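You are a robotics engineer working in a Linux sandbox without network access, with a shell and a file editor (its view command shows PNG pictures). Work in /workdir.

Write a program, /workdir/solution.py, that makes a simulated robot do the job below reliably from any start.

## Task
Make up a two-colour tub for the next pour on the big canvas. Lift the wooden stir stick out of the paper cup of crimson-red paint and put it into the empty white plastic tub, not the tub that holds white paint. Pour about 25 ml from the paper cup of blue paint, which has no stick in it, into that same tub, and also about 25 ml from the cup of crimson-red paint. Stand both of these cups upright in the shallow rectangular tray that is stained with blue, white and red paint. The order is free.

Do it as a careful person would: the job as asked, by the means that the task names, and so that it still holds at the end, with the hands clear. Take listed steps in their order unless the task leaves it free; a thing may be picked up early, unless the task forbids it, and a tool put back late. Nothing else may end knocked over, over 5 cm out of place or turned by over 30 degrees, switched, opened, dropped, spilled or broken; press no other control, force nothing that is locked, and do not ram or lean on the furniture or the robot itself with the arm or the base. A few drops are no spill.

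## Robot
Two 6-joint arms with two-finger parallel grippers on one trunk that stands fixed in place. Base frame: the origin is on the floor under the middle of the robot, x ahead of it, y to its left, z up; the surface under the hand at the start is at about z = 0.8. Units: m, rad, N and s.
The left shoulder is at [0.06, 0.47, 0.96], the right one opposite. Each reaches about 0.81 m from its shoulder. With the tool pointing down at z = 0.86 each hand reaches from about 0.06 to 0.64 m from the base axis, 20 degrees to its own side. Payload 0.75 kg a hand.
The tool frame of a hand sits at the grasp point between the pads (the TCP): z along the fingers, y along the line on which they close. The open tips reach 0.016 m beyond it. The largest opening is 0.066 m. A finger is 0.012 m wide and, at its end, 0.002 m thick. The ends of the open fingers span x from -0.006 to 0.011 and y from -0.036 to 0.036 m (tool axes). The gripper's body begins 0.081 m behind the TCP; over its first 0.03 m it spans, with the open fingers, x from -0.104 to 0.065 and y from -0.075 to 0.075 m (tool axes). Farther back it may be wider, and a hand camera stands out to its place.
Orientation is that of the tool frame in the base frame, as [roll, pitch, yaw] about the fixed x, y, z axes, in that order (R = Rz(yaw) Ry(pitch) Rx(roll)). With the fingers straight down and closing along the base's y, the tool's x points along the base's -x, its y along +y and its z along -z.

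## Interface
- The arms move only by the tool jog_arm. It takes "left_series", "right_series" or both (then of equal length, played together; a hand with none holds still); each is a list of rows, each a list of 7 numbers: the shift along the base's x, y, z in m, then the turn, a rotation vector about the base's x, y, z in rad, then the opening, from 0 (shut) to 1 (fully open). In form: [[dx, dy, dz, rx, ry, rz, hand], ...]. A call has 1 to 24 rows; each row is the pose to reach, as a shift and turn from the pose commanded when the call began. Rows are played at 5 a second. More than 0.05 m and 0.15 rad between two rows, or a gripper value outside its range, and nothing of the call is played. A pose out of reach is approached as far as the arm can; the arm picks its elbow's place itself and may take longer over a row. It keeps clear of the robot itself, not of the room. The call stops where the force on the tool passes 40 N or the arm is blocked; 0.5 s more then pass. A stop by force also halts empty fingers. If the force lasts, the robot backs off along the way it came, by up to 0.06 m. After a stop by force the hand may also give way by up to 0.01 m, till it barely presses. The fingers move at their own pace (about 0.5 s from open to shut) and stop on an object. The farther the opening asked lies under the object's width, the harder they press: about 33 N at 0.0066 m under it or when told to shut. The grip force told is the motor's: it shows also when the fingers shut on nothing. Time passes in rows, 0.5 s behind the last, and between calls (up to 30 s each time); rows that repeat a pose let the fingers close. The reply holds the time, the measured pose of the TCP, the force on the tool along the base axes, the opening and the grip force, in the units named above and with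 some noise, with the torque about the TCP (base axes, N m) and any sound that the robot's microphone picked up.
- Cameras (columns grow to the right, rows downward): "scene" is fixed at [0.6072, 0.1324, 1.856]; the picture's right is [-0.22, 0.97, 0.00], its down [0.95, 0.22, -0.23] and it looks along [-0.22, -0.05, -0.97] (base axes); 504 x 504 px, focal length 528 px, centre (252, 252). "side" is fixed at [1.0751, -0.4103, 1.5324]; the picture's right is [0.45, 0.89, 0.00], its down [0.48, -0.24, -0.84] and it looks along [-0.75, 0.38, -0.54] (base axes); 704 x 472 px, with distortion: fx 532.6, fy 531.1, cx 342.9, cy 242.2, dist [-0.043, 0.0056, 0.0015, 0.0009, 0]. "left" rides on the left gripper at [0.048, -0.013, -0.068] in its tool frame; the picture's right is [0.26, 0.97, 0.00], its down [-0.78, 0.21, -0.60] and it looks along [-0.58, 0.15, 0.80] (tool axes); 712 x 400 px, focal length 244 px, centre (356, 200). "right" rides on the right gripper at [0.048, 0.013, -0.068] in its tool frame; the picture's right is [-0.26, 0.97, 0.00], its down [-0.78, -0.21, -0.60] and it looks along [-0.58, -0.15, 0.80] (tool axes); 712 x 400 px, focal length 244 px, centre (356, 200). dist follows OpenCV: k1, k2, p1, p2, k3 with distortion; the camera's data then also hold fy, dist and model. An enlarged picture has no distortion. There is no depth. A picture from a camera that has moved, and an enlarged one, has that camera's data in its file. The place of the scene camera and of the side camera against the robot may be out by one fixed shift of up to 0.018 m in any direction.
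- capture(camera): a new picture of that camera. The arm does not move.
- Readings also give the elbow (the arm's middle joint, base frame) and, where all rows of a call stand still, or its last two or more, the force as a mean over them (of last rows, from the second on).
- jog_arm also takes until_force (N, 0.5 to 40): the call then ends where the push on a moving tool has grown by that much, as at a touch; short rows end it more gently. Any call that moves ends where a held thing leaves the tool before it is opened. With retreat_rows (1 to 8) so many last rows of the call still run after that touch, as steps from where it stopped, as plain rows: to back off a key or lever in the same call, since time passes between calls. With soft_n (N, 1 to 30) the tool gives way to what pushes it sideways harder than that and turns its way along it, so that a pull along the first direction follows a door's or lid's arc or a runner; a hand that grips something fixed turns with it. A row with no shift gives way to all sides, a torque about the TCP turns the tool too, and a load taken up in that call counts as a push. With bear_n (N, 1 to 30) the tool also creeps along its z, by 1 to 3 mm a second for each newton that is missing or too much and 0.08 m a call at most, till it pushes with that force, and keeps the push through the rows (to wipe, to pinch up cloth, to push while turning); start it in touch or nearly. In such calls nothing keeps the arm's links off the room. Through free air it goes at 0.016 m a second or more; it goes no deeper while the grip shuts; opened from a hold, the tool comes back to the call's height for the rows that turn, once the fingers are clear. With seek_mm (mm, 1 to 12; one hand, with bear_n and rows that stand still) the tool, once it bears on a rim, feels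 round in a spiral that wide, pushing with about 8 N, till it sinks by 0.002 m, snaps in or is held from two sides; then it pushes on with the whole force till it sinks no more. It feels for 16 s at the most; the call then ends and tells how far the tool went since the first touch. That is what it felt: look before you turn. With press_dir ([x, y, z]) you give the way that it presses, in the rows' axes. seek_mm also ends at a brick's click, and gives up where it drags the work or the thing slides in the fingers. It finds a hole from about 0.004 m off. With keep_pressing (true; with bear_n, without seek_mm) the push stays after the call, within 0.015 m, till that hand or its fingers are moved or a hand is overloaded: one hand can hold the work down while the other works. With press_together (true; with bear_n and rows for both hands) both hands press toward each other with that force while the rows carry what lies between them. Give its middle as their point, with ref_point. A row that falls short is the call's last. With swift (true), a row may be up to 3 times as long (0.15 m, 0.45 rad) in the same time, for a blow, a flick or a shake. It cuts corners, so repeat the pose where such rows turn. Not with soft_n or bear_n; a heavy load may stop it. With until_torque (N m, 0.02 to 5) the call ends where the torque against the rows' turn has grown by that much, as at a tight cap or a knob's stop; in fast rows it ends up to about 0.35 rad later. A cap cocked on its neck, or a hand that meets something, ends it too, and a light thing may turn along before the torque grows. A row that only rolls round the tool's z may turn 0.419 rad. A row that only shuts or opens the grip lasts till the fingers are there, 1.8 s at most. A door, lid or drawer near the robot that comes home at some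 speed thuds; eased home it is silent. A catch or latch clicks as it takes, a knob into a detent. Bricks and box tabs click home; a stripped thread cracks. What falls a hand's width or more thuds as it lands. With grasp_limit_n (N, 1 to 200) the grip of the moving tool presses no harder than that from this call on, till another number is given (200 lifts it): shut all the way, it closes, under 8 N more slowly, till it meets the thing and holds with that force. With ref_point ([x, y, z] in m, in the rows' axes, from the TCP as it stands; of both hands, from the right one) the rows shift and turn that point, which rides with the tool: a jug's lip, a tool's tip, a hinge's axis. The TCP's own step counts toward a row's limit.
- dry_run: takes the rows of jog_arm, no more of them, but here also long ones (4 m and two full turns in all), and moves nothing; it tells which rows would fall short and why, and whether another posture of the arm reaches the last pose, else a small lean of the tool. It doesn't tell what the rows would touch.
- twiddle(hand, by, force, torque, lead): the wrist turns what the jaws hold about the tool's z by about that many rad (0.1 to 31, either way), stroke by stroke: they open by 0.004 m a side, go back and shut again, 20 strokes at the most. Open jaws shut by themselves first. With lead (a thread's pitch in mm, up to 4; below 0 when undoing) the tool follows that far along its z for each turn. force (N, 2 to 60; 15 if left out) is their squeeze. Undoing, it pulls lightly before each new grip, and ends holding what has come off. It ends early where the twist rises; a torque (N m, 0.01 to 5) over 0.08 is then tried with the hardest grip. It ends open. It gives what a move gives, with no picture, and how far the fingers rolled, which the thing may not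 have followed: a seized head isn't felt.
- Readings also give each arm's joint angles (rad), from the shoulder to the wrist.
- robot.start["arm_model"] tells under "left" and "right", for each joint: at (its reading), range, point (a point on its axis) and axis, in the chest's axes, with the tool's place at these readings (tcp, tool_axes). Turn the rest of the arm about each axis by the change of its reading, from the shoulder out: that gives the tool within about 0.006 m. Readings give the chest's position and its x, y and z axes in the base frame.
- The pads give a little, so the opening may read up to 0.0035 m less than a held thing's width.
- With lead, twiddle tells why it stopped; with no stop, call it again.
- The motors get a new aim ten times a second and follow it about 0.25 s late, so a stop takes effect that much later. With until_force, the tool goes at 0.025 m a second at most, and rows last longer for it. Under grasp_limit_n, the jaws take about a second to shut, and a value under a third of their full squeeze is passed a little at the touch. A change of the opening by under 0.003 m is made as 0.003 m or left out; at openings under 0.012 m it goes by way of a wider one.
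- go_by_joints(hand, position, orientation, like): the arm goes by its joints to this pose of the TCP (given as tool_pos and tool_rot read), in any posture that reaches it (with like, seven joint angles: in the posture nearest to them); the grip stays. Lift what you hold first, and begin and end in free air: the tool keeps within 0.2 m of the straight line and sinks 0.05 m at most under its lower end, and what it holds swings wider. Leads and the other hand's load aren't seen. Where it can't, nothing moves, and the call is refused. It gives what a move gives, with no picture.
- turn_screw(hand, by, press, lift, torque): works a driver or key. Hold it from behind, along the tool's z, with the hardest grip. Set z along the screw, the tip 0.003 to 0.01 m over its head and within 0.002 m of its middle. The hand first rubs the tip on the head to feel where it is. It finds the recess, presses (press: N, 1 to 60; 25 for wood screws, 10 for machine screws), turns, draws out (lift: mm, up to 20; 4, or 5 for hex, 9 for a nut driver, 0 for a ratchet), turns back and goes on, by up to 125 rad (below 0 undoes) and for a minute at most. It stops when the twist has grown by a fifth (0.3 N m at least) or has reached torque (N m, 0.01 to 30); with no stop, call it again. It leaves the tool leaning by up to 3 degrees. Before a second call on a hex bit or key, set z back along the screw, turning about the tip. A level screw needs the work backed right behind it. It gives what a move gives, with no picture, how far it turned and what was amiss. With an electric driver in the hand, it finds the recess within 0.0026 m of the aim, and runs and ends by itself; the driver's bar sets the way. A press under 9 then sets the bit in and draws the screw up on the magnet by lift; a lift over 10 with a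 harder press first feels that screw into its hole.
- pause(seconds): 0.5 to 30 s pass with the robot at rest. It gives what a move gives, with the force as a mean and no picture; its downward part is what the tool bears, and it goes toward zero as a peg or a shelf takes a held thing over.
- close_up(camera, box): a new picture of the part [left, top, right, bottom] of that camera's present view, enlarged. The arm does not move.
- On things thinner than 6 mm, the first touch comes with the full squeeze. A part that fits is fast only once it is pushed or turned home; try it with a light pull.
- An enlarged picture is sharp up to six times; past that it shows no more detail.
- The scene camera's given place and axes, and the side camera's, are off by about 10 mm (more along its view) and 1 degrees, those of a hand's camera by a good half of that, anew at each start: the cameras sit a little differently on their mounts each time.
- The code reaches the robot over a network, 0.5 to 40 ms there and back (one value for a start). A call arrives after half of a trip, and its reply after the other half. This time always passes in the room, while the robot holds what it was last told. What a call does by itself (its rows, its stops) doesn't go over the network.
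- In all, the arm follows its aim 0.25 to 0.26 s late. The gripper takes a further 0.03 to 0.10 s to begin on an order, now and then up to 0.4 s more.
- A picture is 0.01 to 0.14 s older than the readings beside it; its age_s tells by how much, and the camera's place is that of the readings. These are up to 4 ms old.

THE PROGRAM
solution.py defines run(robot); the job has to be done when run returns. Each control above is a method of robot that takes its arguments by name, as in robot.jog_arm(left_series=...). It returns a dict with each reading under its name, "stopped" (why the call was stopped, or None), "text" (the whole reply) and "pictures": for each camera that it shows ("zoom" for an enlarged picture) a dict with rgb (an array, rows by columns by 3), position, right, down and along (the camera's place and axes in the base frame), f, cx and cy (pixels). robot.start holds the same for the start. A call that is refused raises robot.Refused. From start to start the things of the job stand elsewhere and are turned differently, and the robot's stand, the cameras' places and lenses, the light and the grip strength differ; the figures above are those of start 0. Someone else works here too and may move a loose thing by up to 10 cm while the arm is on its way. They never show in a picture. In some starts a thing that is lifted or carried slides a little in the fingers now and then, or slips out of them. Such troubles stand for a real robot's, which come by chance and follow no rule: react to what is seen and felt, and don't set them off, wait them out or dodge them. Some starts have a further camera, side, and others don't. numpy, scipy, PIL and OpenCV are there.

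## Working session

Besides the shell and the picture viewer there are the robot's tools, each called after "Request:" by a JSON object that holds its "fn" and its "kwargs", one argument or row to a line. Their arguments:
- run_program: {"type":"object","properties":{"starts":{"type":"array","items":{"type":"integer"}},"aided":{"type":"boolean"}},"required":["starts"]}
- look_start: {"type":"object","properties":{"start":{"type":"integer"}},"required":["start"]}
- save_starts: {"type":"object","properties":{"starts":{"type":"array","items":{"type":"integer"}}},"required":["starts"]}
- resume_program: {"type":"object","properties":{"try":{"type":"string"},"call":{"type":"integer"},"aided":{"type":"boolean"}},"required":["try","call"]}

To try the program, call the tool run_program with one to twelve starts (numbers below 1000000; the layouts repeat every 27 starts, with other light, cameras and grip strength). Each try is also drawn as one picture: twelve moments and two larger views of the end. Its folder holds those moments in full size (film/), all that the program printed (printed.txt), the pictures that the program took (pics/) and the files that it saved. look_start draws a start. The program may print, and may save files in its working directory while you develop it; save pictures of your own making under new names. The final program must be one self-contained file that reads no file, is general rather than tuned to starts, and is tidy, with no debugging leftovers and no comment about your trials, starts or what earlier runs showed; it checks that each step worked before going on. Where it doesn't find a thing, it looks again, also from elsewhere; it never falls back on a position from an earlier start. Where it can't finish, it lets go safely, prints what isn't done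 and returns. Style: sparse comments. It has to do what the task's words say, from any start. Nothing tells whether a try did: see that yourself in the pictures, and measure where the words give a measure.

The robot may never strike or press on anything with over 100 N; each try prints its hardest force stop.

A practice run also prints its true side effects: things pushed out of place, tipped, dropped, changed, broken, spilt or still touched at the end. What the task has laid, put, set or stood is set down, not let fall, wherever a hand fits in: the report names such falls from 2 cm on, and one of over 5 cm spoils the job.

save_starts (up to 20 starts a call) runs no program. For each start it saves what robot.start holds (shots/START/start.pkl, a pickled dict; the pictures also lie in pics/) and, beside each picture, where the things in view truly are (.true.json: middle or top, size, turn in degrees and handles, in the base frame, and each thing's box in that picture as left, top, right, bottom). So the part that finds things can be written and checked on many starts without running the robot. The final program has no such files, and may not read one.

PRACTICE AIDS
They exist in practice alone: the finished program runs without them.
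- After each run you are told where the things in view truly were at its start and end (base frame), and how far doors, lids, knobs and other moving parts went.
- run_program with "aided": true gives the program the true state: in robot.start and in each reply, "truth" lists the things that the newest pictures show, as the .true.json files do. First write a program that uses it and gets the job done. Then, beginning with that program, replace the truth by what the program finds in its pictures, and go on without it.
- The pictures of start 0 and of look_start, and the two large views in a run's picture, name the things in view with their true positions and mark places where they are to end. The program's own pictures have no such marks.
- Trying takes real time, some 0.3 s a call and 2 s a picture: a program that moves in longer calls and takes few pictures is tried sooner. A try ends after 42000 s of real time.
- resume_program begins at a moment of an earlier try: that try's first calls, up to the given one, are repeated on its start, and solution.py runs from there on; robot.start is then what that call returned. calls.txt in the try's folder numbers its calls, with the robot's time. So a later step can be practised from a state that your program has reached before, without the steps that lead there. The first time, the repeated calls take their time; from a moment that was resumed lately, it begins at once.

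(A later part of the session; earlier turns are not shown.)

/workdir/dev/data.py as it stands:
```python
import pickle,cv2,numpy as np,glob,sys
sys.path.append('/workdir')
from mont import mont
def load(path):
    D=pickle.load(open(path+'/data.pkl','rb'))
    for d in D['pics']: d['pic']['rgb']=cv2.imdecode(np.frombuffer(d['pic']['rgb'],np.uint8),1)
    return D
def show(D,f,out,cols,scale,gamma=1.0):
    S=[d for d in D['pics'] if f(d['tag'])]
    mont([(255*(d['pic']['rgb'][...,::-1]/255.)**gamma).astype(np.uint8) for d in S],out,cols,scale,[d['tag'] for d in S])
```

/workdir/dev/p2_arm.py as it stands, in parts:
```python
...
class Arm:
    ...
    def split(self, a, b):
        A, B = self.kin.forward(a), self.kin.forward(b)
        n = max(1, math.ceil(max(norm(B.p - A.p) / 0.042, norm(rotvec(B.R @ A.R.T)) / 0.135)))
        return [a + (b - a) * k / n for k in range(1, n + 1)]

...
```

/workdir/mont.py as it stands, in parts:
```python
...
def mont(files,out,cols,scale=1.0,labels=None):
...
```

```bash
cd /workdir; cat runs/035_start273/printed.txt; sed -n 165,275p runs/035_start273/calls.txt | cut -c1-150; ls runs/035_start273/pics/*.png | tail -50 | xargs -n1 basename | tr '\n' ' '; cat mont.py; cat dev/env.py
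```

```text
blue cup: 26.5 ml poured
the left arm was stopped: stopped in row 5 (left hand): the held thing left the tool; the commanded pose is now the measured one
crimson cup: 51.5 ml poured
Done.
165 367.2 s jog_arm
166 367.2 s capture
167 370.9 s jog_arm
168 371.0 s close_up
169 375.6 s jog_arm
170 376.5 s jog_arm
171 378.1 s pause
172 378.1 s close_up
173 382.3 s jog_arm
174 384.9 s jog_arm
175 387.4 s pause
176 387.4 s close_up
177 390.9 s jog_arm
178 393.4 s pause
179 393.5 s close_up
180 394.8 s capture
181 397.6 s jog_arm
182 412.2 s pause
183 412.2 s close_up
184 414.1 s jog_arm
185 417.6 s pause
186 421.5 s jog_arm
187 428.0 s pause
188 428.1 s close_up
189 432.8 s jog_arm
190 433.7 s jog_arm
191 434.6 s jog_arm
192 436.1 s pause
193 436.2 s close_up
194 440.6 s jog_arm
195 445.6 s jog_arm
196 447.7 s jog_arm
197 462.2 s pause
198 462.3 s close_up
199 476.9 s pause
200 477.0 s close_up
201 478.8 s jog_arm
202 482.4 s pause
203 486.5 s jog_arm
204 493.0 s pause
205 493.1 s close_up
206 497.7 s jog_arm
207 498.6 s jog_arm
208 499.5 s jog_arm
209 500.5 s jog_arm
210 502.0 s pause
211 502.1 s close_up
212 506.2 s jog_arm
213 511.4 s jog_arm
214 513.5 s jog_arm
215 528.0 s pause
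216 528.1 s close_up
217 542.7 s pause
218 542.8 s close_up
219 544.6 s jog_arm
220 548.1 s pause
221 552.5 s jog_arm
222 559.0 s pause
223 559.1 s close_up
224 563.6 s jog_arm
225 564.6 s jog_arm
226 566.1 s pause
227 566.2 s close_up
228 570.4 s jog_arm
229 573.5 s jog_arm
230 576.4 s jog_arm
231 578.5 s jog_arm
232 593.1 s pause
233 593.1 s close_up
234 607.8 s pause
235 607.8 s close_up
236 622.4 s pause
237 622.5 s close_up
238 624.3 s jog_arm
239 627.8 s pause
240 632.5 s jog_arm
241 639.0 s pause
242 639.1 s close_up
243 643.9 s jog_arm
244 644.8 s jog_arm
245 645.8 s jog_arm
246 647.3 s pause
247 647.4 s close_up
248 651.7 s jog_arm
249 654.8 s jog_arm
250 658.0 s jog_arm
251 660.1 s jog_arm
252 674.6 s pause
253 674.7 s close_up
254 676.5 s jog_arm
255 680.0 s pause
256 684.9 s jog_arm
257 691.5 s pause
258 691.5 s close_up
259 696.4 s jog_arm
260 697.9 s pause
261 698.0 s close_up
262 702.4 s jog_arm
263 705.9 s jog_arm
264 709.2 s jog_arm
265 709.2 s capture
266 713.8 s jog_arm
267 713.9 s close_up
268 716.2 s jog_arm
269 717.1 s jog_arm
270 718.0 s jog_arm
271 719.0 s jog_arm
272 719.9 s jog_arm
273 721.8 s jog_arm
274 722.8 s jog_arm
275 724.1 s jog_arm
119_zoom.png 130_scene.png 131_zoom.png 133_left.png 140_left.png 143_zoom.png 145_zoom.png 151_scene.png 152_zoom.png 154_left.png 159_left.png 163_zoom.png 165_zoom.png 169_zoom.png 170_zoom.png 179_scene.png 180_zoom.png 182_left.png 190_left.png 195_zoom.png 197_zoom.png 199_left.png 202_zoom.png 206_zoom.png 210_zoom.png 214_zoom.png 215_left.png 219_zoom.png 224_zoom.png 230_zoom.png 236_zoom.png 238_zoom.png 244_zoom.png 250_zoom.png 256_zoom.png 258_zoom.png 264_zoom.png 268_zoom.png 275_zoom.png 277_zoom.png 279_zoom.png 285_zoom.png 290_zoom.png 297_zoom.png 302_zoom.png 306_zoom.png 310_left.png 312_zoom.png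 324_scene.png 325_zoom.png import sys,cv2,numpy as np
def mont(files,out,cols,scale=1.0,labels=None):
    ims=[cv2.imread(f) if isinstance(f,str) else f for f in files]
    ims=[cv2.resize(i,None,fx=scale,fy=scale,interpolation=cv2.INTER_AREA if scale<1 else cv2.INTER_CUBIC) for i in ims]
    h=max(i.shape[0] for i in ims);w=max(i.shape[1] for i in ims)
    rows=(len(ims)+cols-1)//cols
    M=np.zeros((rows*h,cols*w,3),np.uint8)
    for k,i in enumerate(ims):
        i=i.copy()
        if labels: cv2.putText(i,str(labels[k]),(4,16),0,0.55,(0,255,255),1,cv2.LINE_AA)
        M[(k//cols)*h:(k//cols)*h+i.shape[0],(k%cols)*w:(k%cols)*w+i.shape[1]]=i
    cv2.imwrite(out,M)
import sys,pickle,glob,time; sys.path+=['/workdir','/workdir/dev']
from lay import truth
from mont import mont
from data import load,show
class _D:
    tag=''; verbose=False
    def log(s,*a):
        if s.verbose: print(*a)
    def __getattr__(s,n): return lambda *a,**k:None
DBG=_D()
import os
for f in sorted(glob.glob('/workdir/dev/p[1-9]_*.py')): exec(compile(open(f).read(),f,'exec'))
np.set_printoptions(suppress=True,precision=2,linewidth=220)
def start(s): return pickle.load(open(f'/workdir/shots/{s}/start.pkl','rb'))
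def toolpose(st,h): return Pose(np.array(st[h+'_tool_pos']),Rotation.from_euler('xyz',st[h+'_tool_rot']).as_matrix())
def canvas_of(view,k=1,gamma=0.7):
    im=(np.clip(view.rgb/1.3,0,1)**gamma*255).astype(np.uint8)[...,::-1]
    return cv2.resize(im,None,fx=k,fy=k,interpolation=cv2.INTER_CUBIC) if k!=1 else im.copy()
def draw(im,px,col=(0,255,0),k=1,dots=False):
    px=(np.asarray(px)+0.5)*k-0.5
    if dots:
        for p in px.reshape(-1,2): cv2.circle(im,tuple((np.clip(p,-3000,3000)*16).astype(int).tolist()),16,col,-1,cv2.LINE_AA,4)
    else: cv2.polylines(im,[(np.clip(px,-3000,3000)*16).astype(np.int32)],False,col,1,cv2.LINE_AA,4)
```

```bash
cd /workdir; cat dev/p3_plan.py | sed -n 1,330p
```

```text
# ---------------------------------------------------------------- planning

HOVER = TABLE + 0.215
PINCH_OPENING = 0.45
FINGERTIP = np.array([0.0025, 0, 0.016])
TAPER = math.atan2(CUP_RIM - CUP_FOOT, CUP_HEIGHT)


def lattice(xs, ys, zs):
    return np.array([(x, y, z) for x in xs for y in ys for z in zs])


CUP_POINTS = np.vstack([circle(12) * CUP_RIM, circle(12) * (CUP_RIM + CUP_FOOT) / 2 - UP * CUP_HEIGHT / 2,
                        circle(12) * CUP_FOOT - UP * CUP_HEIGHT])
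STICK_POINTS = lattice((-STICK_WIDTH / 2, STICK_WIDTH / 2), [0], np.linspace(0, STICK_LENGTH, 8))
BODY_POINTS = np.vstack([
    lattice((-0.022, 0.025), np.linspace(-0.075, 0.075, 7), (-0.078, -0.11)),
    lattice((-0.106, -0.083, -0.06), (-0.022, 0.022), (-0.095, -0.135)),
    lattice((0.04, 0.065), (-0.025, 0.025), (-0.065, -0.09)),
    lattice((-0.035, 0.035), (-0.035, 0.035), (-0.14, -0.17, -0.2, -0.23))])


def hand_points(opening):
    sections = ((0.016, -0.006, 0.011, 0.003), (-0.005, -0.011, 0.015, 0.012),
                (-0.03, -0.018, 0.021, 0.024), (-0.055, -0.024, 0.026, 0.033))
    fingers = [(x, s * (opening * 0.033 + y), z) for z, x0, x1, thick in sections
               for x in (x0, x1) for y in (0, thick) for s in (-1, 1)]
    return np.vstack([BODY_POINTS, fingers])


def laden_points(load, hold):
    return np.vstack([hand_points(0.1), hold.inv().apply(STICK_POINTS if load is STICK else CUP_POINTS)])


@dataclass
class Solid:
    """An upright cylinder, or with half-sizes a box, that stands on the table."""
    centre: np.ndarray
    top: float
    radius: float = 0.0
    half: tuple = (0.0, 0.0)
    yaw: float = 0.0

    def distance(self, points):
        d = np.abs((points[:, :2] - self.centre[:2]) @ rz(self.yaw)[:2, :2]) - self.half
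        flat = np.linalg.norm(np.maximum(d, 0), axis=1) + np.minimum(d.max(1), 0) - self.radius
        over = points[:, 2] - self.top
        return np.hypot(np.maximum(flat, 0), np.maximum(over, 0)) + np.minimum(np.maximum(flat, over), 0)


def clearance(poses, points, solids):
    swept = np.vstack([pose.apply(points) for pose in poses])
    return min(float(solid.distance(swept).min()) for solid in solids)


def merit(arm, poses, points, solids):
    """Over 0 where all poses can be reached without touching anything; 1 where that is easy."""
    ease = 1.0
    for pose in poses:
        ease = min(ease, arm.ease(pose))
        if ease < 0:
            return -1.0
    return min(0.3 + 0.7 * ease, (clearance(poses, points, solids) - 0.006) / 0.025)


def best(options):
    """The (score, choice) with the highest score."""
    return max(options, key=lambda option: option[0], default=(-1.0, None))


def bearing(arm, p):
    return heading(p - arm.shoulder)


def best_azimuth(arm, p, rate):
    """The way for the fingers to point at p; all keep the wrist's roll on one side of its stop."""
    options = []
    for turn in np.radians(np.arange(10, 131, 8)):
        azimuth = bearing(arm, p) - arm.side * turn
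        options.append((rate(azimuth) - 0.05 * abs(turn - 0.5), azimuth))
    return best(options)


def raised(arm, pose, z):
    """The pose at height z, drawn toward the shoulder as far as the reach demands."""
    inward = unit(at_height(arm.shoulder - pose.back(arm.kin.hand).p, 0))
    for pull in np.arange(0, 0.2, 0.005):
        goal = Pose(at_height(pose.p, z) + inward * pull, pose.R)
        q = arm.solve(goal)
        if q is not None and q[2] - arm.kin.bend > 0.62:
            return goal
    return Pose(at_height(pose.p, z), pose.R)


def shown(view, points, solids):
    """The share of the points that the view shows, with none of the solids in front."""
    rays = points[:, None] + (view.pose.p - points)[:, None] * np.linspace(0.03, 0.6, 12)[:, None]
    free = np.all([solid.distance(rays.reshape(-1, 3)).reshape(len(points), -1) > 0 for solid in solids], axis=(0, 2))
    return float((view.at(view.clear, points[None])[0] * free).mean())


def plan_look(arm, R, points, solids, asides=(0.3, 0.5, 0.7), higher=0.0):
    """A pose, turned from R about the vertical, whose camera sees the points to one side of the fingers."""
    window, target = arm.window(), points.mean(0)
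    options = []
    for turn, aside, z in lattice(np.radians(np.arange(-60, 61, 15)), asides, higher + np.array([0.01, 0.05, 0.09])):
        turned = rz(turn) @ R
        ray, camera = turned @ [-0.15, aside * arm.side, 1], turned @ arm.mount.p
        p = target - ray * (target[2] - HOVER - z - camera[2]) / ray[2] - camera
        pose = raised(arm, Pose(p, turned), HOVER + z)
        q = arm.solve(pose)
        if arm.kin.ease(q) > 0.15 and (arm.load is None or abs(q[5] - arm.q[5]) < 2.5):
            window.pose = pose @ arm.mount
            options.append((shown(window, points, solids) - 0.06 * abs(turn) - 0.5 * z - 0.05 * abs(aside), pose))
    return best(options)


def plan_overlook(arm, turn, outlines):
    """A high pose, the fingers turned so far inward, whose camera shows most outlines whole and near."""
    window, options = arm.window(), []
    for p in lattice(np.arange(0.22, 0.56, 0.03), arm.side * np.arange(0, 0.45, 0.04), HOVER + np.array([0.06, 0.14])):
        pose = Pose(p, tool_frame(bearing(arm, p) - arm.side * turn, 0.95, math.pi))
        if arm.ease(pose) > 0.3:
            window.pose = pose @ arm.mount
            worth = sum(window.at(window.clear, outline[None]).mean() ** 6
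                        * ramp(norm(outline.mean(0) - window.pose.p), 0.6, 0.36) for outline in outlines)
            options.append((worth - p[2], pose))
    return best(options)[1]


def sweep(arm, a, b, step=0.02):
    """Poses from a to b round the shoulder, turning about the vertical so that a cup stays upright."""
    origin = at_height(arm.shoulder, 0)
    polar = []
    for pose in (a, b):
        wrist = pose.back(arm.kin.hand).p - origin
        polar.append(np.array([heading(wrist), norm(wrist[:2]), wrist[2],
                               wrap(heading(pose.R[:, 2]) - heading(wrist))]))
    change = polar[1] - polar[0]
    yaw = change[0] + change[3]
    rest = rotvec((rz(yaw) @ a.R).T @ b.R)
    poses = []
    for s in eased(max(norm(b.p - a.p) / step, abs(yaw) / (4 * step), norm(rest) / (4 * step))):
        azimuth, radius, z, _ = polar[0] + change * s
        R = rz(yaw * s) @ a.R @ rot(rest * s)
        poses.append(Pose(origin + rz(azimuth) @ [radius, 0, z] + R[:, 2] * arm.kin.hand, R))
    return poses


def route(arm, goal, solids):
    """Poses that take the load up as far as the things in the way demand, across, and down to goal."""
    start, points = arm.pose, laden_points(arm.load, arm.hold)
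    for z in np.arange(min(start.p[2], goal.p[2]), TABLE + 0.36, 0.015):
        a, b = (raised(arm, pose, z) if pose.p[2] < z - 0.004 else pose for pose in (start, goal))
        across = sweep(arm, a, b)
        if clearance(across, points, solids) > min(0.025, clearance([goal], points, solids) - 0.003):
            return ([] if a is start else straight(start, a, 0.012)) + across + (
                [] if b is goal else straight(b, goal, 0.012))
    raise Trouble(f"there is no free way for the {arm.load.name}")


def pinch_hold(arm, pitch):
    """The tool in the cup's frame (origin amid the rim, x the way the fingers point).

    The finger reaches only so deep that it spans a short chord of the curved wall, amid the wall's
    nearest part; across a long chord the squeeze would twist the cup out of true.
    """
    c, s, slope = math.cos(pitch), math.sin(pitch), math.tan(pitch - 0.23)
    depth = min(0.031, (0.035 - 0.012 * s) * slope - 0.006 * c)
    ahead = (depth + 0.006 * c) / slope / 2
    R = tool_frame(0, pitch, math.pi)
    tcp = np.array([ahead - 0.005, 0, -depth]) - R @ FINGERTIP
    return Pose(np.array([0, -arm.side * 0.0325, 0]), rx(arm.side * TAPER)) @ Pose(tcp, R)


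def pinch_depth(hold):
    return -hold.apply(FINGERTIP)[2]


def plan_stand(arm, hold, rim, solids):
    """The azimuth for taking up or setting down a cup whose rim's middle is at rim."""
    hand, laden = hand_points(PINCH_OPENING), laden_points(RED, hold)

    def rate(azimuth):
        low = Pose(rim, rz(azimuth)) @ hold
        lifted = low.shifted(UP * 0.04)
        score = merit(arm, [low, lifted, low.back(0.045)], hand, solids)
        if score > 0:
            score = min(score, 0.5 + merit(arm, straight(lifted, raised(arm, low, HOVER), 0.06), laden, solids))
        return score

    return best_azimuth(arm, rim, rate)


def plan_pinch(arm, rim, solids, pitches):
    """The hold and the grasp for a standing cup, at the first of the pitches that the arm manages well."""
    options = []
    for pitch in pitches:
        hold = pinch_hold(arm, math.radians(pitch))
        score, azimuth = plan_stand(arm, hold, rim, solids)
        options.append((score, (hold, azimuth)))
        if score > 0.38:
            break
    return best(options)


def plan_place(arm, hold, places, solids):
    """Of the (worth, place) pairs, the first where a cup so held can be set down, and the azimuth for it."""
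    for worth, place in places:
        score, azimuth = plan_stand(arm, hold, place, solids)
        if score > 0.3:
            return min(worth, score), (place, azimuth)
    return -1.0, None


def plan_stance(arm, places, solids):
    """The held cup's pose at one of the places: upright, or at the edge of reach leaning as it does in the hand."""
    twist, foot = rotvec(arm.meant_hold.R @ arm.hold.R.T), -UP * CUP_HEIGHT
    for share in (0, 0.5, 1):
        R = rot(share * twist)
        lean = Pose(foot - R @ foot + UP * CUP_FOOT * share * norm(twist), R)
        _, choice = plan_place(arm, lean @ arm.hold, places, solids)
        if choice:
            DBG.log("stand", choice[0], _, share)  #D
            return Pose(choice[0], rz(choice[1])) @ lean
    raise Trouble(f"there is no room to set the {arm.load.name} down")


def plan_return(arm):
    """The tool's pose for setting the load back; a cup that has slid comes as upright as the arm can bring it."""
    if arm.load is STICK:
        return arm.origin
    foot = (arm.origin @ arm.first_hold.inv()).apply(-UP * CUP_HEIGHT)
    lean = rotvec(align((arm.origin @ arm.hold.inv()).R[:, 2], UP))
    for share in (1, 0.7, 0.4, 0):
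        R = rot(share * lean) @ arm.origin.R
        base = arm.hold.inv().apply(circle(12) * CUP_FOOT - UP * CUP_HEIGHT) @ R.T
        pose = Pose(foot - at_height(base.mean(0), base[:, 2].min()), R)
        if all(arm.solve(pose.shifted(UP * lift)) is not None for lift in (0, 0.03)):
            break
    return pose


def pour_pose(arm, tub, azimuth, tilt):
    """The tool's pose with the cup tilted and its lip over the middle of the tub, as low as is safe."""
    R = rz(azimuth) @ rx(-arm.side * tilt)
    lip = np.array([0, arm.side * CUP_RIM, 0])
    drop = -((CUP_POINTS - lip) @ R.T)[:, 2].min()
    return Pose(tub + UP * (0.028 + drop) - R @ lip, R) @ arm.hold


def plan_gauge(arm):
    """The tool over the tub (origin amid its rim), leaning just so far that the camera sees the floor past the cup."""
    window, camera = arm.window(), arm.hold.apply(arm.mount.p)
    floor = circle(36) * 0.053 - UP * (TUB.height - 0.008)
    options = []
    for turn in np.radians([30, 45, 60, 75, 90]):
        toward = rz(-arm.side * turn)[:, 0]
        for lean in np.arange(0, 0.25, 0.03):
            R = rot(lean * np.cross(UP, toward))
            cup = at_height(-0.043 * toward - R @ camera, 0.028 - (CUP_POINTS @ R.T)[:, 2].min())
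            pose = Pose(cup, R) @ arm.hold
            window.pose = pose @ arm.mount
            seen = window.at(window.clear, floor[None]).mean()
            options.append((seen - 0.3 * lean - 0.02 * abs(turn - 0.8), pose))
    return best(options)[1]


def plan_pour(arm, tub, solids):
    gauging = plan_gauge(arm)

    def rate(azimuth):
        poses = [pour_pose(arm, tub, azimuth, tilt) for tilt in np.radians([0, 20, 40, 60, 80])]
        return merit(arm, [*poses, Pose(tub, rz(azimuth)) @ gauging], hand_points(0.1), solids)

    return best_azimuth(arm, tub, rate)


def plan_stick_grasp(arm, stick, solids):
    """A hold on the faces of a leaning stick, near its clean end."""
    options = []
    for slant in np.radians([0, 15, -15, 30, -30, 45, -45]):
        for roll in (0, math.pi):
            hold = Pose(UP * 0.012, ry(slant) @ rz(roll))
            grasp = stick @ hold
            poses = [grasp, grasp.back(0.04), grasp.shifted(UP * 0.05), raised(arm, grasp, HOVER + 0.03)]
            options.append((merit(arm, poses, hand_points(PINCH_OPENING), solids) - abs(slant), hold))
    return best(options)


def plan_stick_drop(arm, tub, solids):
    """The tool's pose with the stick on the tub's floor, steep enough for the fingers to clear the rim."""
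    options = []
    for turn in np.radians(np.arange(-120, 121, 15)):
        toward, tilt = bearing(arm, tub) + math.pi + turn, math.radians(66)
        R = stick_axes(toward, tilt)
        foot = tub + UP * (0.007 - TUB.height) - rz(toward)[:, 0] * 0.02
        pose = Pose(foot - R[:, 2] * STICK_LENGTH, R) @ arm.hold
        score = merit(arm, [pose, pose.shifted(UP * 0.135), pose.back(0.05)], hand_points(0.3), solids)
        options.append((score - 0.2 * abs(turn), pose))
    return best(options)


def stick_axes(toward, tilt):
    """Axes of a stick whose clean end rises toward a heading: z to the painted end, y out of a face."""
    c, s = np.cos(toward), np.sin(toward)
    down = -np.stack([c * np.cos(tilt), s * np.cos(tilt), np.sin(tilt)], -1)
    across = np.stack([-s, c, 0 * c], -1)
    return np.stack([across, np.cross(down, across), down], -1)
```

```bash
cd /workdir; cat > dev/a.py <<'E'
import sys; sys.path.insert(0,'/workdir')
from mont import mont
d='runs/035_start273/pics/'
n=[202,206,210,214,219,224,230,236,238,244,250,256,258,264,268,275,277,279,285,290,297,302,306]
mont([d+f'{k}_zoom.png' for k in n],'m1.png',5,0.5,n)
import cv2; print(cv2.imread('m1.png').shape)
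E
python dev/a.py
```

```text
(1000, 1780, 3)
```

View /workdir/m1.png

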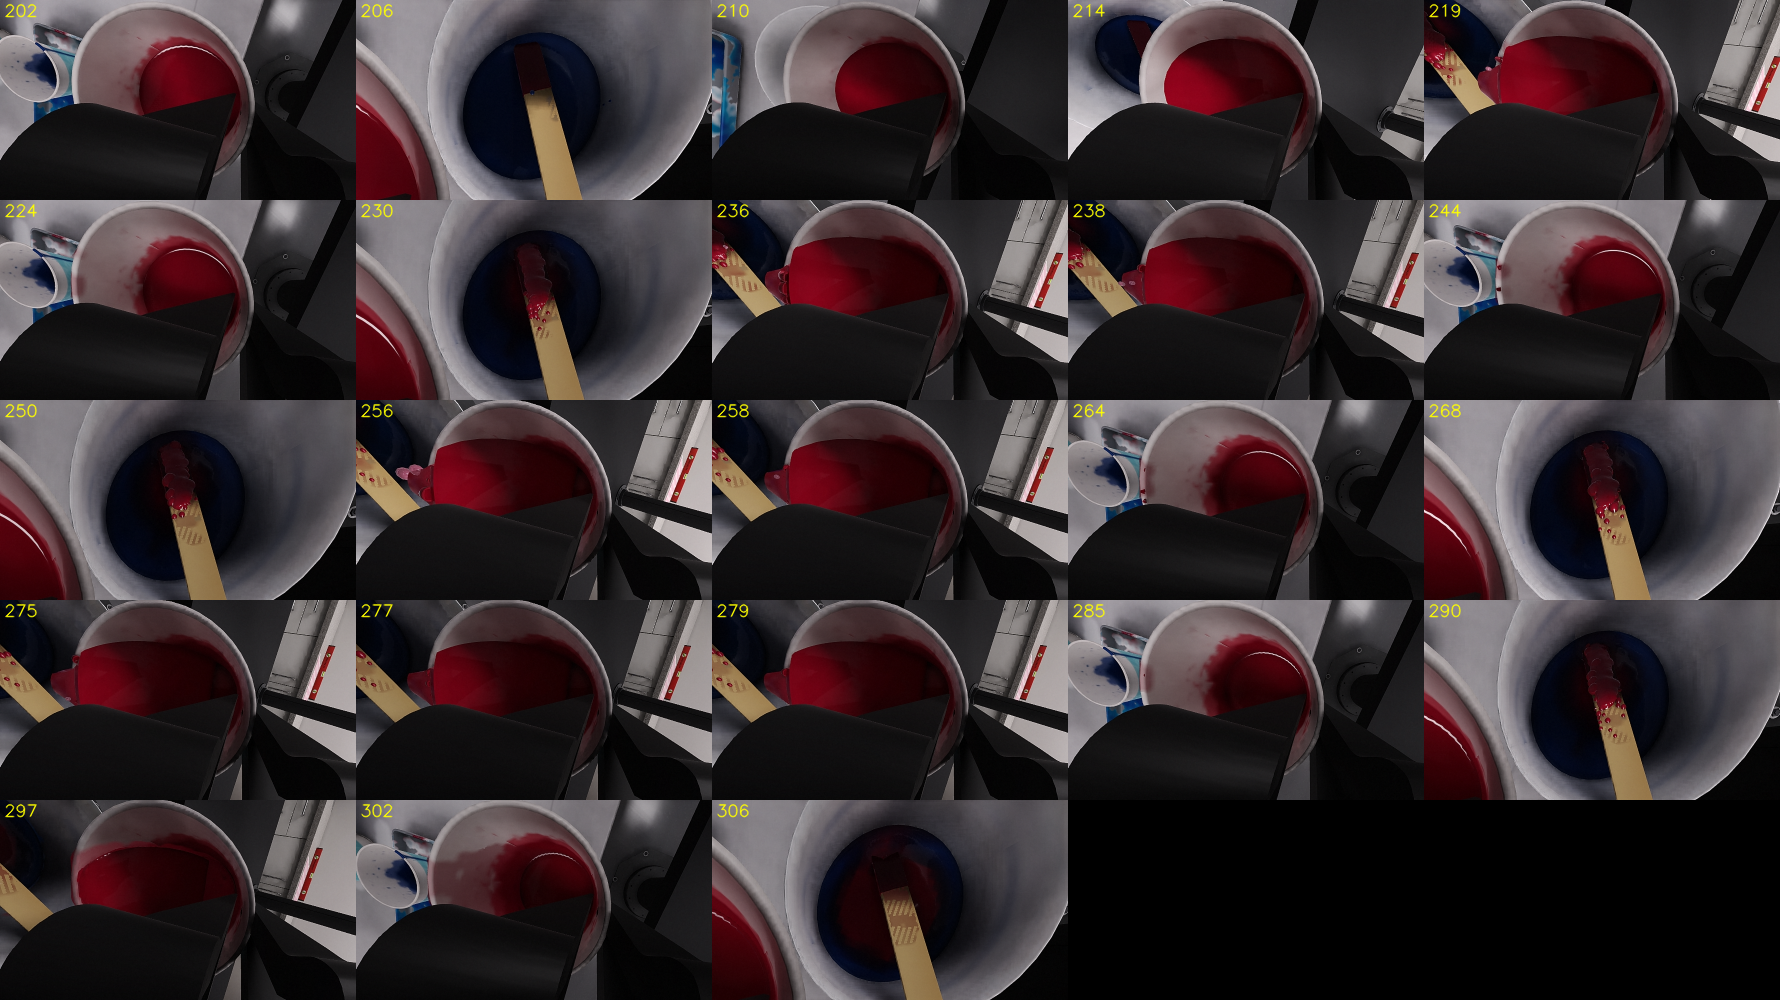

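```bash
cd /workdir; cat > dev/a.py <<'E'
import sys; sys.path.insert(0,'/workdir')
from mont import mont
import cv2,numpy as np
d='runs/035_start273/pics/'
n=[219,238,256,279,290,297]
g=lambda f:(255*(cv2.imread(f)/255.)**0.65).astype(np.uint8)
mont([g(d+f'{k}_zoom.png') for k in n],'m1.png',2,1.2,n)
E
python dev/a.py; cat dev/t_dose.py; cat dev/dbg.py
```

```text
import sys; sys.path.insert(0,'dev')
from env import *
import re
keep=lambda t:volume(rx(t)[:,2],-INNER_RIM*math.sin(t))
for r in sorted(sum([glob.glob(p) for p in sys.argv[1:]],[])):
    o=''; V=[]
    for l in open(r+'/log.txt'):
        n=[float(x) for x in re.findall(r'-?\d+\.?\d*',l)]
        if ' poured ' in l:
            if n[1]==0: o+='\n%s %s t%.0f'%(r[5:],l.split()[2][0],n[0]); V=[]
            else: o+=' g%.1f(t%.0f)'%(n[1],n[0])
        elif ' paint [' in l: V.append(n[5]); o+=' V%.1f'%n[5]
        elif ' drain [' in l and V: o+=' | %.1f° geo%.1f'%(n[2],V[-1]-keep(math.radians(n[2])))
    print(o,end='')

import pickle
class DBG:
    pics=[]; truth={}; t=0; held=None; tag=''; extras=False
    NAMES={'crimson cup':'magenta paint cup','blue cup':'blue paint cup','empty tub':'used mixing tub','tray':'drip tray'}
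    @classmethod
    def note(c,reply):
        c.t=reply.get('t',c.t)
        for t in reply.get('truth',[]) or []:
            o=c.truth.get(t['name'])
            if o and t['name']!=c.held and 'upturned' not in t['name'] and np.linalg.norm(np.array(o['centre'])-t['centre'])>0.008: c.log('MOVED',t['name'],o['centre'],o['yaw'],'->',t['centre'],t['yaw'],t.get('tilt'),c.tag)
            c.truth[t['name']]=t
    @classmethod
    def reply(c,arm,reply):
        c.note(reply)
        extra=[l for l in reply['text'].split('\n') if not l.startswith(('left_','right_','chest','t:','left joints','right joints','stops so far'))]
        F=reply.get(arm.hand+'_contact_force')
        if F is not None and norm(F)>24: c.log('FORCE',np.round(F),c.tag,arm.q.round(2))
        if extra and hasattr(arm,'aim'): c.log('REPLY',extra)
    @classmethod
    def miss(c,arm,goal):
        d=(arm.pose.p-goal.p)*1000
        if norm(d)>4: c.log('miss',d.round(1),c.tag)
    @classmethod
    def log(c,*a):
        np.set_printoptions(suppress=True,linewidth=220,precision=3)
        with open('log.txt','a') as f: print('%6.1f'%c.t,*[round(x,3) if isinstance(x,float) else x for x in a],file=f)
    @classmethod
    def survey(c,room):
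        c.log('survey',*['%s %s'%(k.name,(v.p[:2]-(c.truth[c.NAMES[k.name]]['centre'][:2] if c.NAMES[k.name] in c.truth else 0)).round(3)) for k,v in room.at.items()])
    @classmethod
    def true(c,arm):
        t=c.truth.get(c.NAMES[arm.load.name]); return (t['centre'],t.get('tilt')) if t else ''
    @classmethod
    def hold(c,arm,hold,sure):
        c.log('hold',c.tag,'w',arm.width,'sure',sure,'dp',((hold.p-arm.hold.p)*1000).round(1),'dr',np.degrees(rotvec(arm.hold.R@hold.R.T)).round(1),c.true(arm))
        if c.pics: c.pics[-1]['hold']=(hold.p,hold.R)
    @classmethod
    def placed(c,arm): c.log('placed',(arm.pose@arm.hold.inv()).p,c.true(arm))
    @classmethod
    def drain(c,p,tilt): c.log('drain',np.degrees([tilt,math.acos(p.up()[2]),heading(p.up())]),c.true(p.arm))
    @classmethod
    def drained(c,p):
        if c.extras:
            t=c.tag; c.tag='drained'; p.arm.view(); c.tag=t
    @classmethod
    def pic(c,tag,reply,arm=None,**more):
        c.note(reply)
        name,p=next(iter(reply['pictures'].items())); p=dict(p)
        p['rgb']=cv2.imencode('.png',p['rgb'])[1].tobytes()
        d=dict(tag=tag,zoom=name=='zoom',pic=p,t=c.t,truth=dict(c.truth),**more)
        if arm: d.update(hand=arm.hand,p=arm.pose.p,R=arm.pose.R,q=arm.q,width=arm.width,twist=np.zeros(3),shift=arm.shift,offsets=arm.offsets,load=arm.load and arm.load.name,hold0=arm.hold and (arm.hold.p,arm.hold.R),mnt=(arm.mount.p,arm.mount.R))
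        c.pics.append(d)
    @classmethod
    def save(c,robot):
        pickle.dump(dict(pics=c.pics,start=dict(robot.start)),open('data.pkl','wb'))
```

View /workdir/m1.png

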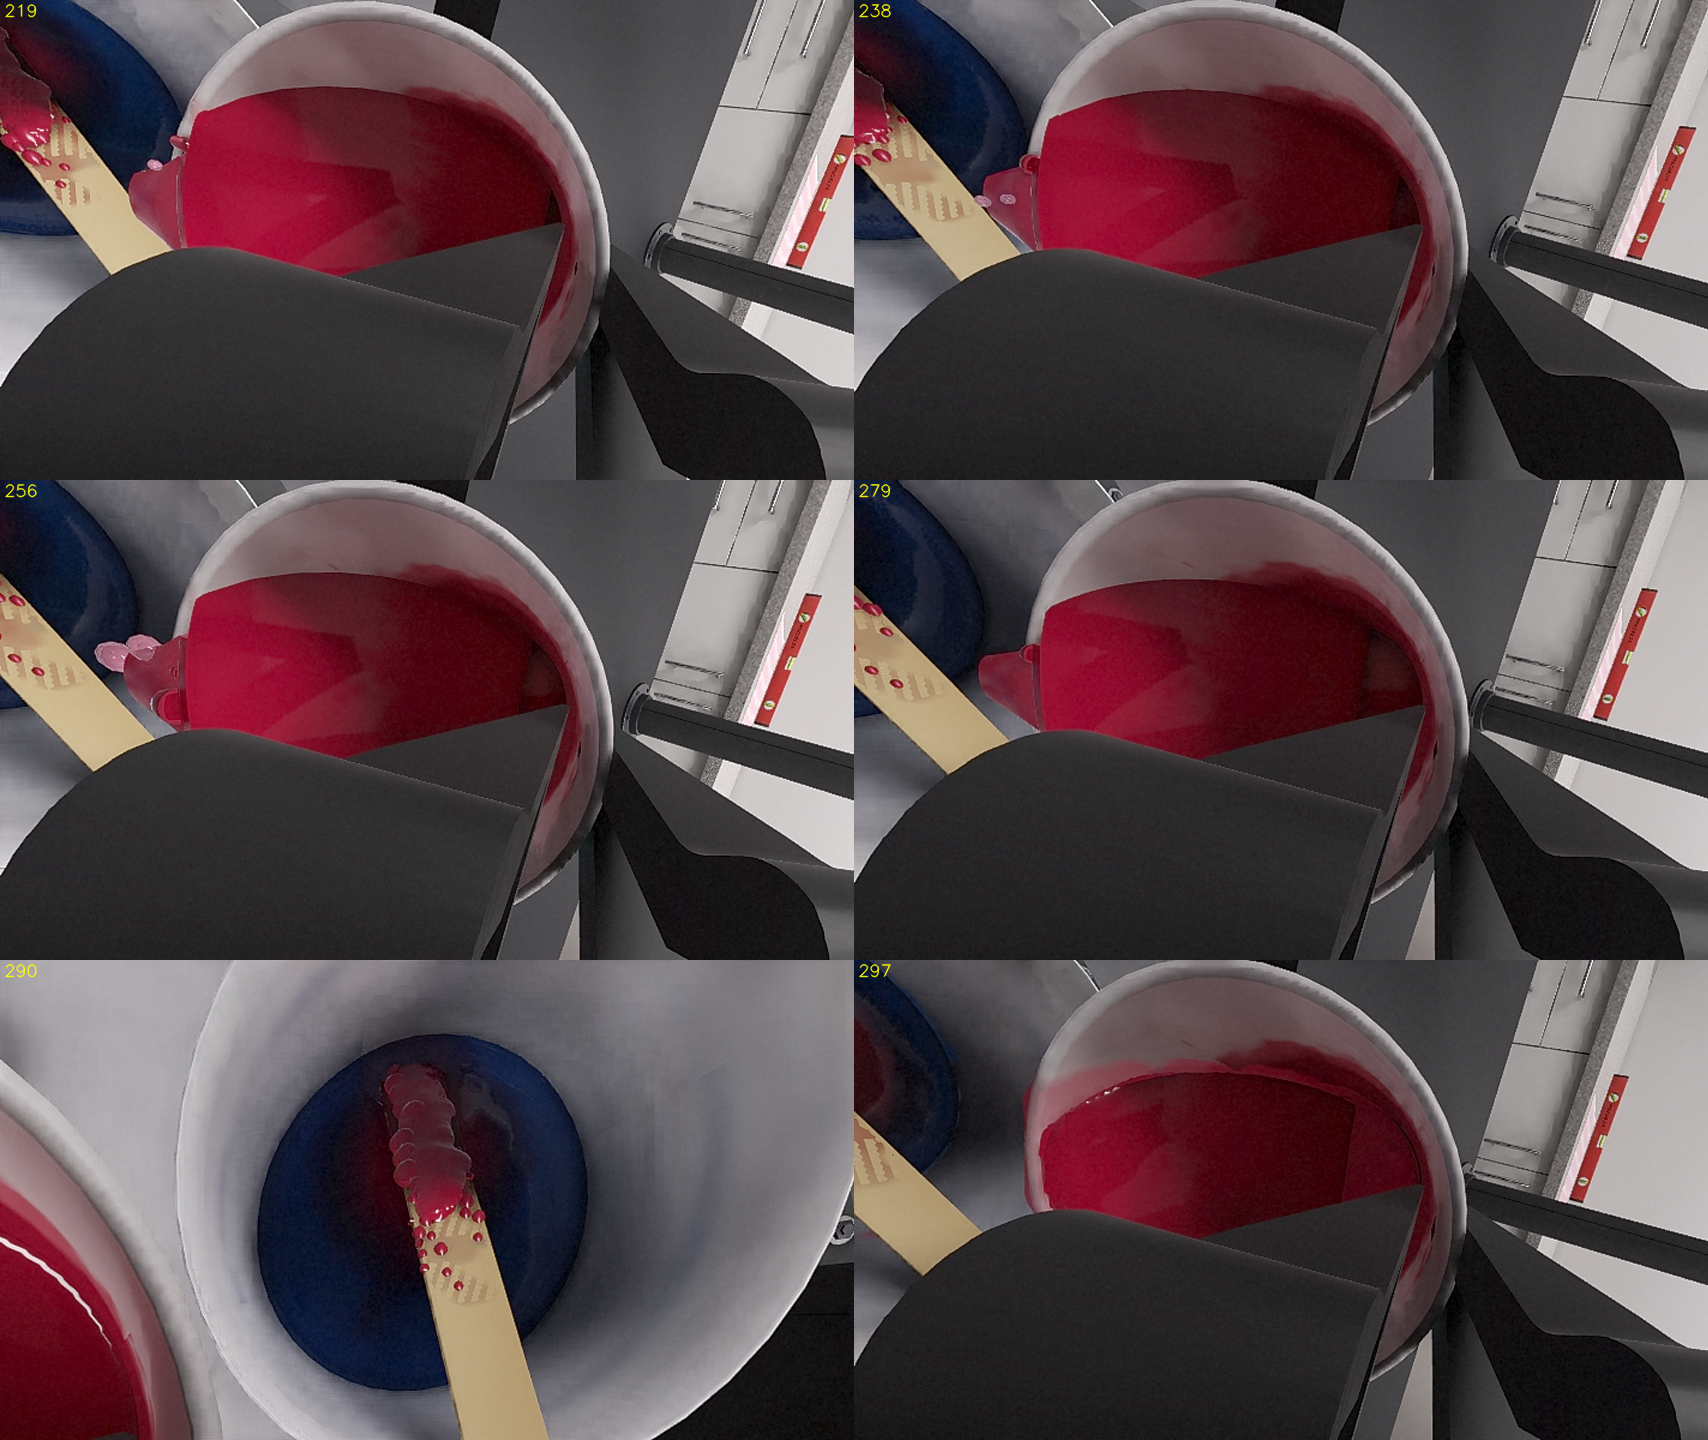

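```bash
cd /workdir; cat > dev/pours.py <<'E'
import sys,glob,json,os; sys.path.insert(0,'/workdir')
def calls(r):
    C=[l.split() for l in open(r+'/calls.txt') if l[0].isdigit()]
    C=[(int(c[0]),float(c[1]),c[3]) for c in C]
    Z=sorted(glob.glob(r+'/pics/*_zoom.png'))
    cu=[c[0] for c in C if c[2]=='close_up']
    assert len(cu)==len(Z),(r,len(cu),len(Z))
    return C,dict(zip(cu,Z))
def pours(r):
    C,Z=calls(r); out=[]
    for i,c in enumerate(C[:-1]):
        if c[2]=='pause' and 14<c[1]-C[i-1][1]<15 and C[i+1][2]=='close_up':
            if C[i-1][2]=='close_up' and out and out[-1]['calls'][-1]==C[i-1][0]: out[-1]['lips'].append(Z[C[i+1][0]]); out[-1]['calls'].append(C[i+1][0])
            else: out.append(dict(lips=[Z[C[i+1][0]]],calls=[C[i+1][0]],i=i,before=[(x[2][0]+x[2][1],round(x[1]-y[1],1)) for x,y in zip(C[i-8:i],C[i-9:i-1])]))
    return out
E
cat > dev/a.py <<'E'
import sys; sys.path.insert(0,'dev')
from pours import *
from mont import mont
import cv2,numpy as np
ims=[];lab=[]
for r in sorted(glob.glob('runs/035_*')):
    for p in pours(r):
        print(r[-3:],p['calls'],p['before'])
        im=cv2.imread(p['lips'][0]); im=(255*(im/255.)**0.65).astype(np.uint8)
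        ims.append(im);lab.append('%s c%d x%d'%(r[-3:],p['calls'][0],len(p['calls'])))
mont(ims,'m1.png',6,0.44,lab)
E
python dev/a.py
```

```text
270 [71] [('jo', 2.6), ('pa', 2.5), ('cl', 0.0), ('jo', 4.6), ('pa', 2.5), ('cl', 0.0), ('ca', 1.2), ('jo', 3.3)]
270 [123] [('pa', 2.5), ('cl', 0.1), ('jo', 3.3), ('pa', 2.5), ('cl', 0.1), ('ca', 1.4), ('jo', 3.0), ('jo', 1.0)]
270 [136] [('pa', 6.5), ('cl', 0.1), ('jo', 4.6), ('pa', 1.5), ('cl', 0.1), ('jo', 4.2), ('jo', 5.0), ('jo', 1.9)]
273 [78] [('jo', 2.5), ('pa', 2.5), ('cl', 0.1), ('jo', 4.5), ('pa', 2.5), ('cl', 0.1), ('ca', 1.1), ('jo', 2.5)]
273 [183] [('jo', 2.6), ('pa', 2.5), ('cl', 0.0), ('jo', 3.5), ('pa', 2.5), ('cl', 0.1), ('ca', 1.3), ('jo', 2.8)]
273 [198, 200] [('jo', 4.7), ('jo', 0.9), ('jo', 0.9), ('pa', 1.5), ('cl', 0.1), ('jo', 4.4), ('jo', 5.0), ('jo', 2.1)]
273 [216, 218] [('jo', 0.9), ('jo', 0.9), ('jo', 1.0), ('pa', 1.5), ('cl', 0.1), ('jo', 4.1), ('jo', 5.2), ('jo', 2.1)]
273 [233, 235, 237] [('jo', 4.5), ('jo', 1.0), ('pa', 1.5), ('cl', 0.1), ('jo', 4.2), ('jo', 3.1), ('jo', 2.9), ('jo', 2.1)]
273 [253] [('jo', 0.9), ('jo', 1.0), ('pa', 1.5), ('cl', 0.1), ('jo', 4.3), ('jo', 3.1), ('jo', 3.2), ('jo', 2.1)]
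274 [110] [('jo', 2.5), ('pa', 2.5), ('cl', 0.1), ('jo', 3.8), ('pa', 2.5), ('cl', 0.1), ('ca', 1.1), ('jo', 3.1)]
274 [124] [('cl', 0.0), ('jo', 4.6), ('pa', 1.5), ('cl', 0.1), ('jo', 4.0), ('jo', 3.1), ('jo', 2.9), ('jo', 1.9)]
274 [138] [('cl', 0.1), ('jo', 4.7), ('pa', 1.5), ('cl', 0.1), ('jo', 4.2), ('jo', 3.1), ('jo', 3.2), ('jo', 1.9)]
274 [189] [('jo', 2.6), ('pa', 2.5), ('cl', 0.1), ('jo', 3.8), ('pa', 2.6), ('cl', 0.0), ('ca', 1.4), ('jo', 2.9)]
276 [109] [('jo', 2.5), ('pa', 2.6), ('cl', 0.0), ('jo', 4.4), ('pa', 2.5), ('cl', 0.1), ('ca', 1.2), ('jo', 3.2)]
276 [165] [('jo', 2.5), ('pa', 2.5), ('cl', 0.1), ('jo', 3.5), ('pa', 2.5), ('cl', 0.1), ('ca', 1.2), ('jo', 3.1)]
279 [70] [('jo', 2.5), ('pa', 2.5), ('cl', 0.1), ('jo', 4.4), ('pa', 2.5), ('cl', 0.1), ('ca', 1.1), ('jo', 3.3)]
279 [148] [('jo', 2.5), ('pa', 2.5), ('cl', 0.1), ('jo', 3.9), ('pa', 2.6), ('cl', 0.0), ('ca', 1.2), ('jo', 3.3)]
282 [69] [('jo', 2.5), ('pa', 2.6), ('cl', 0.1), ('jo', 4.6), ('pa', 2.5), ('cl', 0.1), ('ca', 1.1), ('jo', 2.9)]
282 [121] [('pa', 2.5), ('cl', 0.1), ('jo', 3.4), ('pa', 2.6), ('cl', 0.1), ('ca', 1.2), ('jo', 3.2), ('jo', 0.9)]
283 [68] [('jo', 2.5), ('pa', 2.5), ('cl', 0.1), ('jo', 4.4), ('pa', 2.5), ('cl', 0.1), ('ca', 1.1), ('jo', 3.2)]
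283 [128, 130, 132] [('pa', 2.6), ('cl', 0.1), ('jo', 3.4), ('pa', 2.5), ('cl', 0.1), ('ca', 1.2), ('jo', 3.1), ('jo', 0.9)]
283 [147] [('jo', 4.9), ('jo', 0.9), ('jo', 0.9), ('pa', 1.6), ('cl', 0.1), ('jo', 4.4), ('jo', 5.0), ('jo', 2.1)]
288 [109] [('jo', 2.5), ('pa', 2.6), ('cl', 0.1), ('jo', 4.0), ('pa', 2.5), ('cl', 0.1), ('ca', 1.2), ('jo', 3.3)]
288 [123] [('cl', 0.0), ('jo', 4.7), ('pa', 1.5), ('cl', 0.2), ('jo', 4.4), ('jo', 3.4), ('jo', 3.1), ('jo', 1.9)]
288 [137] [('cl', 0.2), ('jo', 4.8), ('pa', 1.6), ('cl', 0.1), ('jo', 4.6), ('jo', 3.3), ('jo', 3.4), ('jo', 2.1)]
288 [192] [('pa', 2.5), ('cl', 0.1), ('jo', 3.8), ('pa', 2.5), ('cl', 0.1), ('ca', 1.2), ('jo', 3.0), ('jo', 0.9)]
288 [206] [('cl', 0.1), ('jo', 4.6), ('jo', 1.0), ('pa', 1.5), ('cl', 0.1), ('jo', 4.3), ('jo', 5.4), ('jo', 1.9)]
290 [113] [('jo', 2.6), ('pa', 2.5), ('cl', 0.1), ('jo', 4.1), ('pa', 2.5), ('cl', 0.2), ('ca', 1.2), ('jo', 3.1)]
290 [167] [('jo', 2.6), ('pa', 2.5), ('cl', 0.1), ('jo', 3.9), ('pa', 2.5), ('cl', 0.2), ('ca', 1.2), ('jo', 3.2)]
290 [182] [('jo', 4.6), ('jo', 1.0), ('pa', 1.5), ('cl', 0.1), ('jo', 4.3), ('jo', 5.1), ('jo', 2.0), ('jo', 0.9)]
293 [112] [('jo', 2.5), ('pa', 2.5), ('cl', 0.1), ('jo', 3.9), ('pa', 2.6), ('cl', 0.0), ('ca', 1.1), ('jo', 3.3)]
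293 [126] [('cl', 0.0), ('jo', 4.5), ('pa', 1.5), ('cl', 0.1), ('jo', 4.1), ('jo', 3.1), ('jo', 3.1), ('jo', 2.1)]
293 [178] [('jo', 2.5), ('pa', 2.5), ('cl', 0.1), ('jo', 3.2), ('pa', 2.5), ('cl', 0.1), ('ca', 1.2), ('jo', 3.1)]
295 [108] [('jo', 2.5), ('pa', 2.5), ('cl', 0.1), ('jo', 3.8), ('pa', 2.5), ('cl', 0.1), ('ca', 0.9), ('jo', 2.9)]
295 [168, 170, 172] [('pa', 2.5), ('cl', 0.0), ('jo', 4.0), ('pa', 2.5), ('cl', 0.1), ('ca', 1.3), ('jo', 2.8), ('jo', 0.9)]
295 [187, 189, 191] [('jo', 4.8), ('jo', 0.9), ('jo', 0.9), ('pa', 1.5), ('cl', 0.1), ('jo', 4.5), ('jo', 5.3), ('jo', 2.2)]
295 [206] [('jo', 4.8), ('jo', 0.9), ('pa', 1.5), ('cl', 0.1), ('jo', 4.2), ('jo', 3.1), ('jo', 2.9), ('jo', 2.2)]
295 [220] [('cl', 0.1), ('jo', 4.7), ('pa', 1.5), ('cl', 0.0), ('jo', 4.5), ('jo', 3.3), ('jo', 3.1), ('jo', 2.1)]
296 [112] [('jo', 2.5), ('pa', 2.6), ('cl', 0.0), ('jo', 4.3), ('pa', 2.5), ('cl', 0.1), ('ca', 1.0), ('jo', 2.9)]
296 [187] [('jo', 2.5), ('pa', 2.6), ('cl', 0.1), ('jo', 4.2), ('pa', 2.5), ('cl', 0.1), ('ca', 1.3), ('jo', 2.5)]
```

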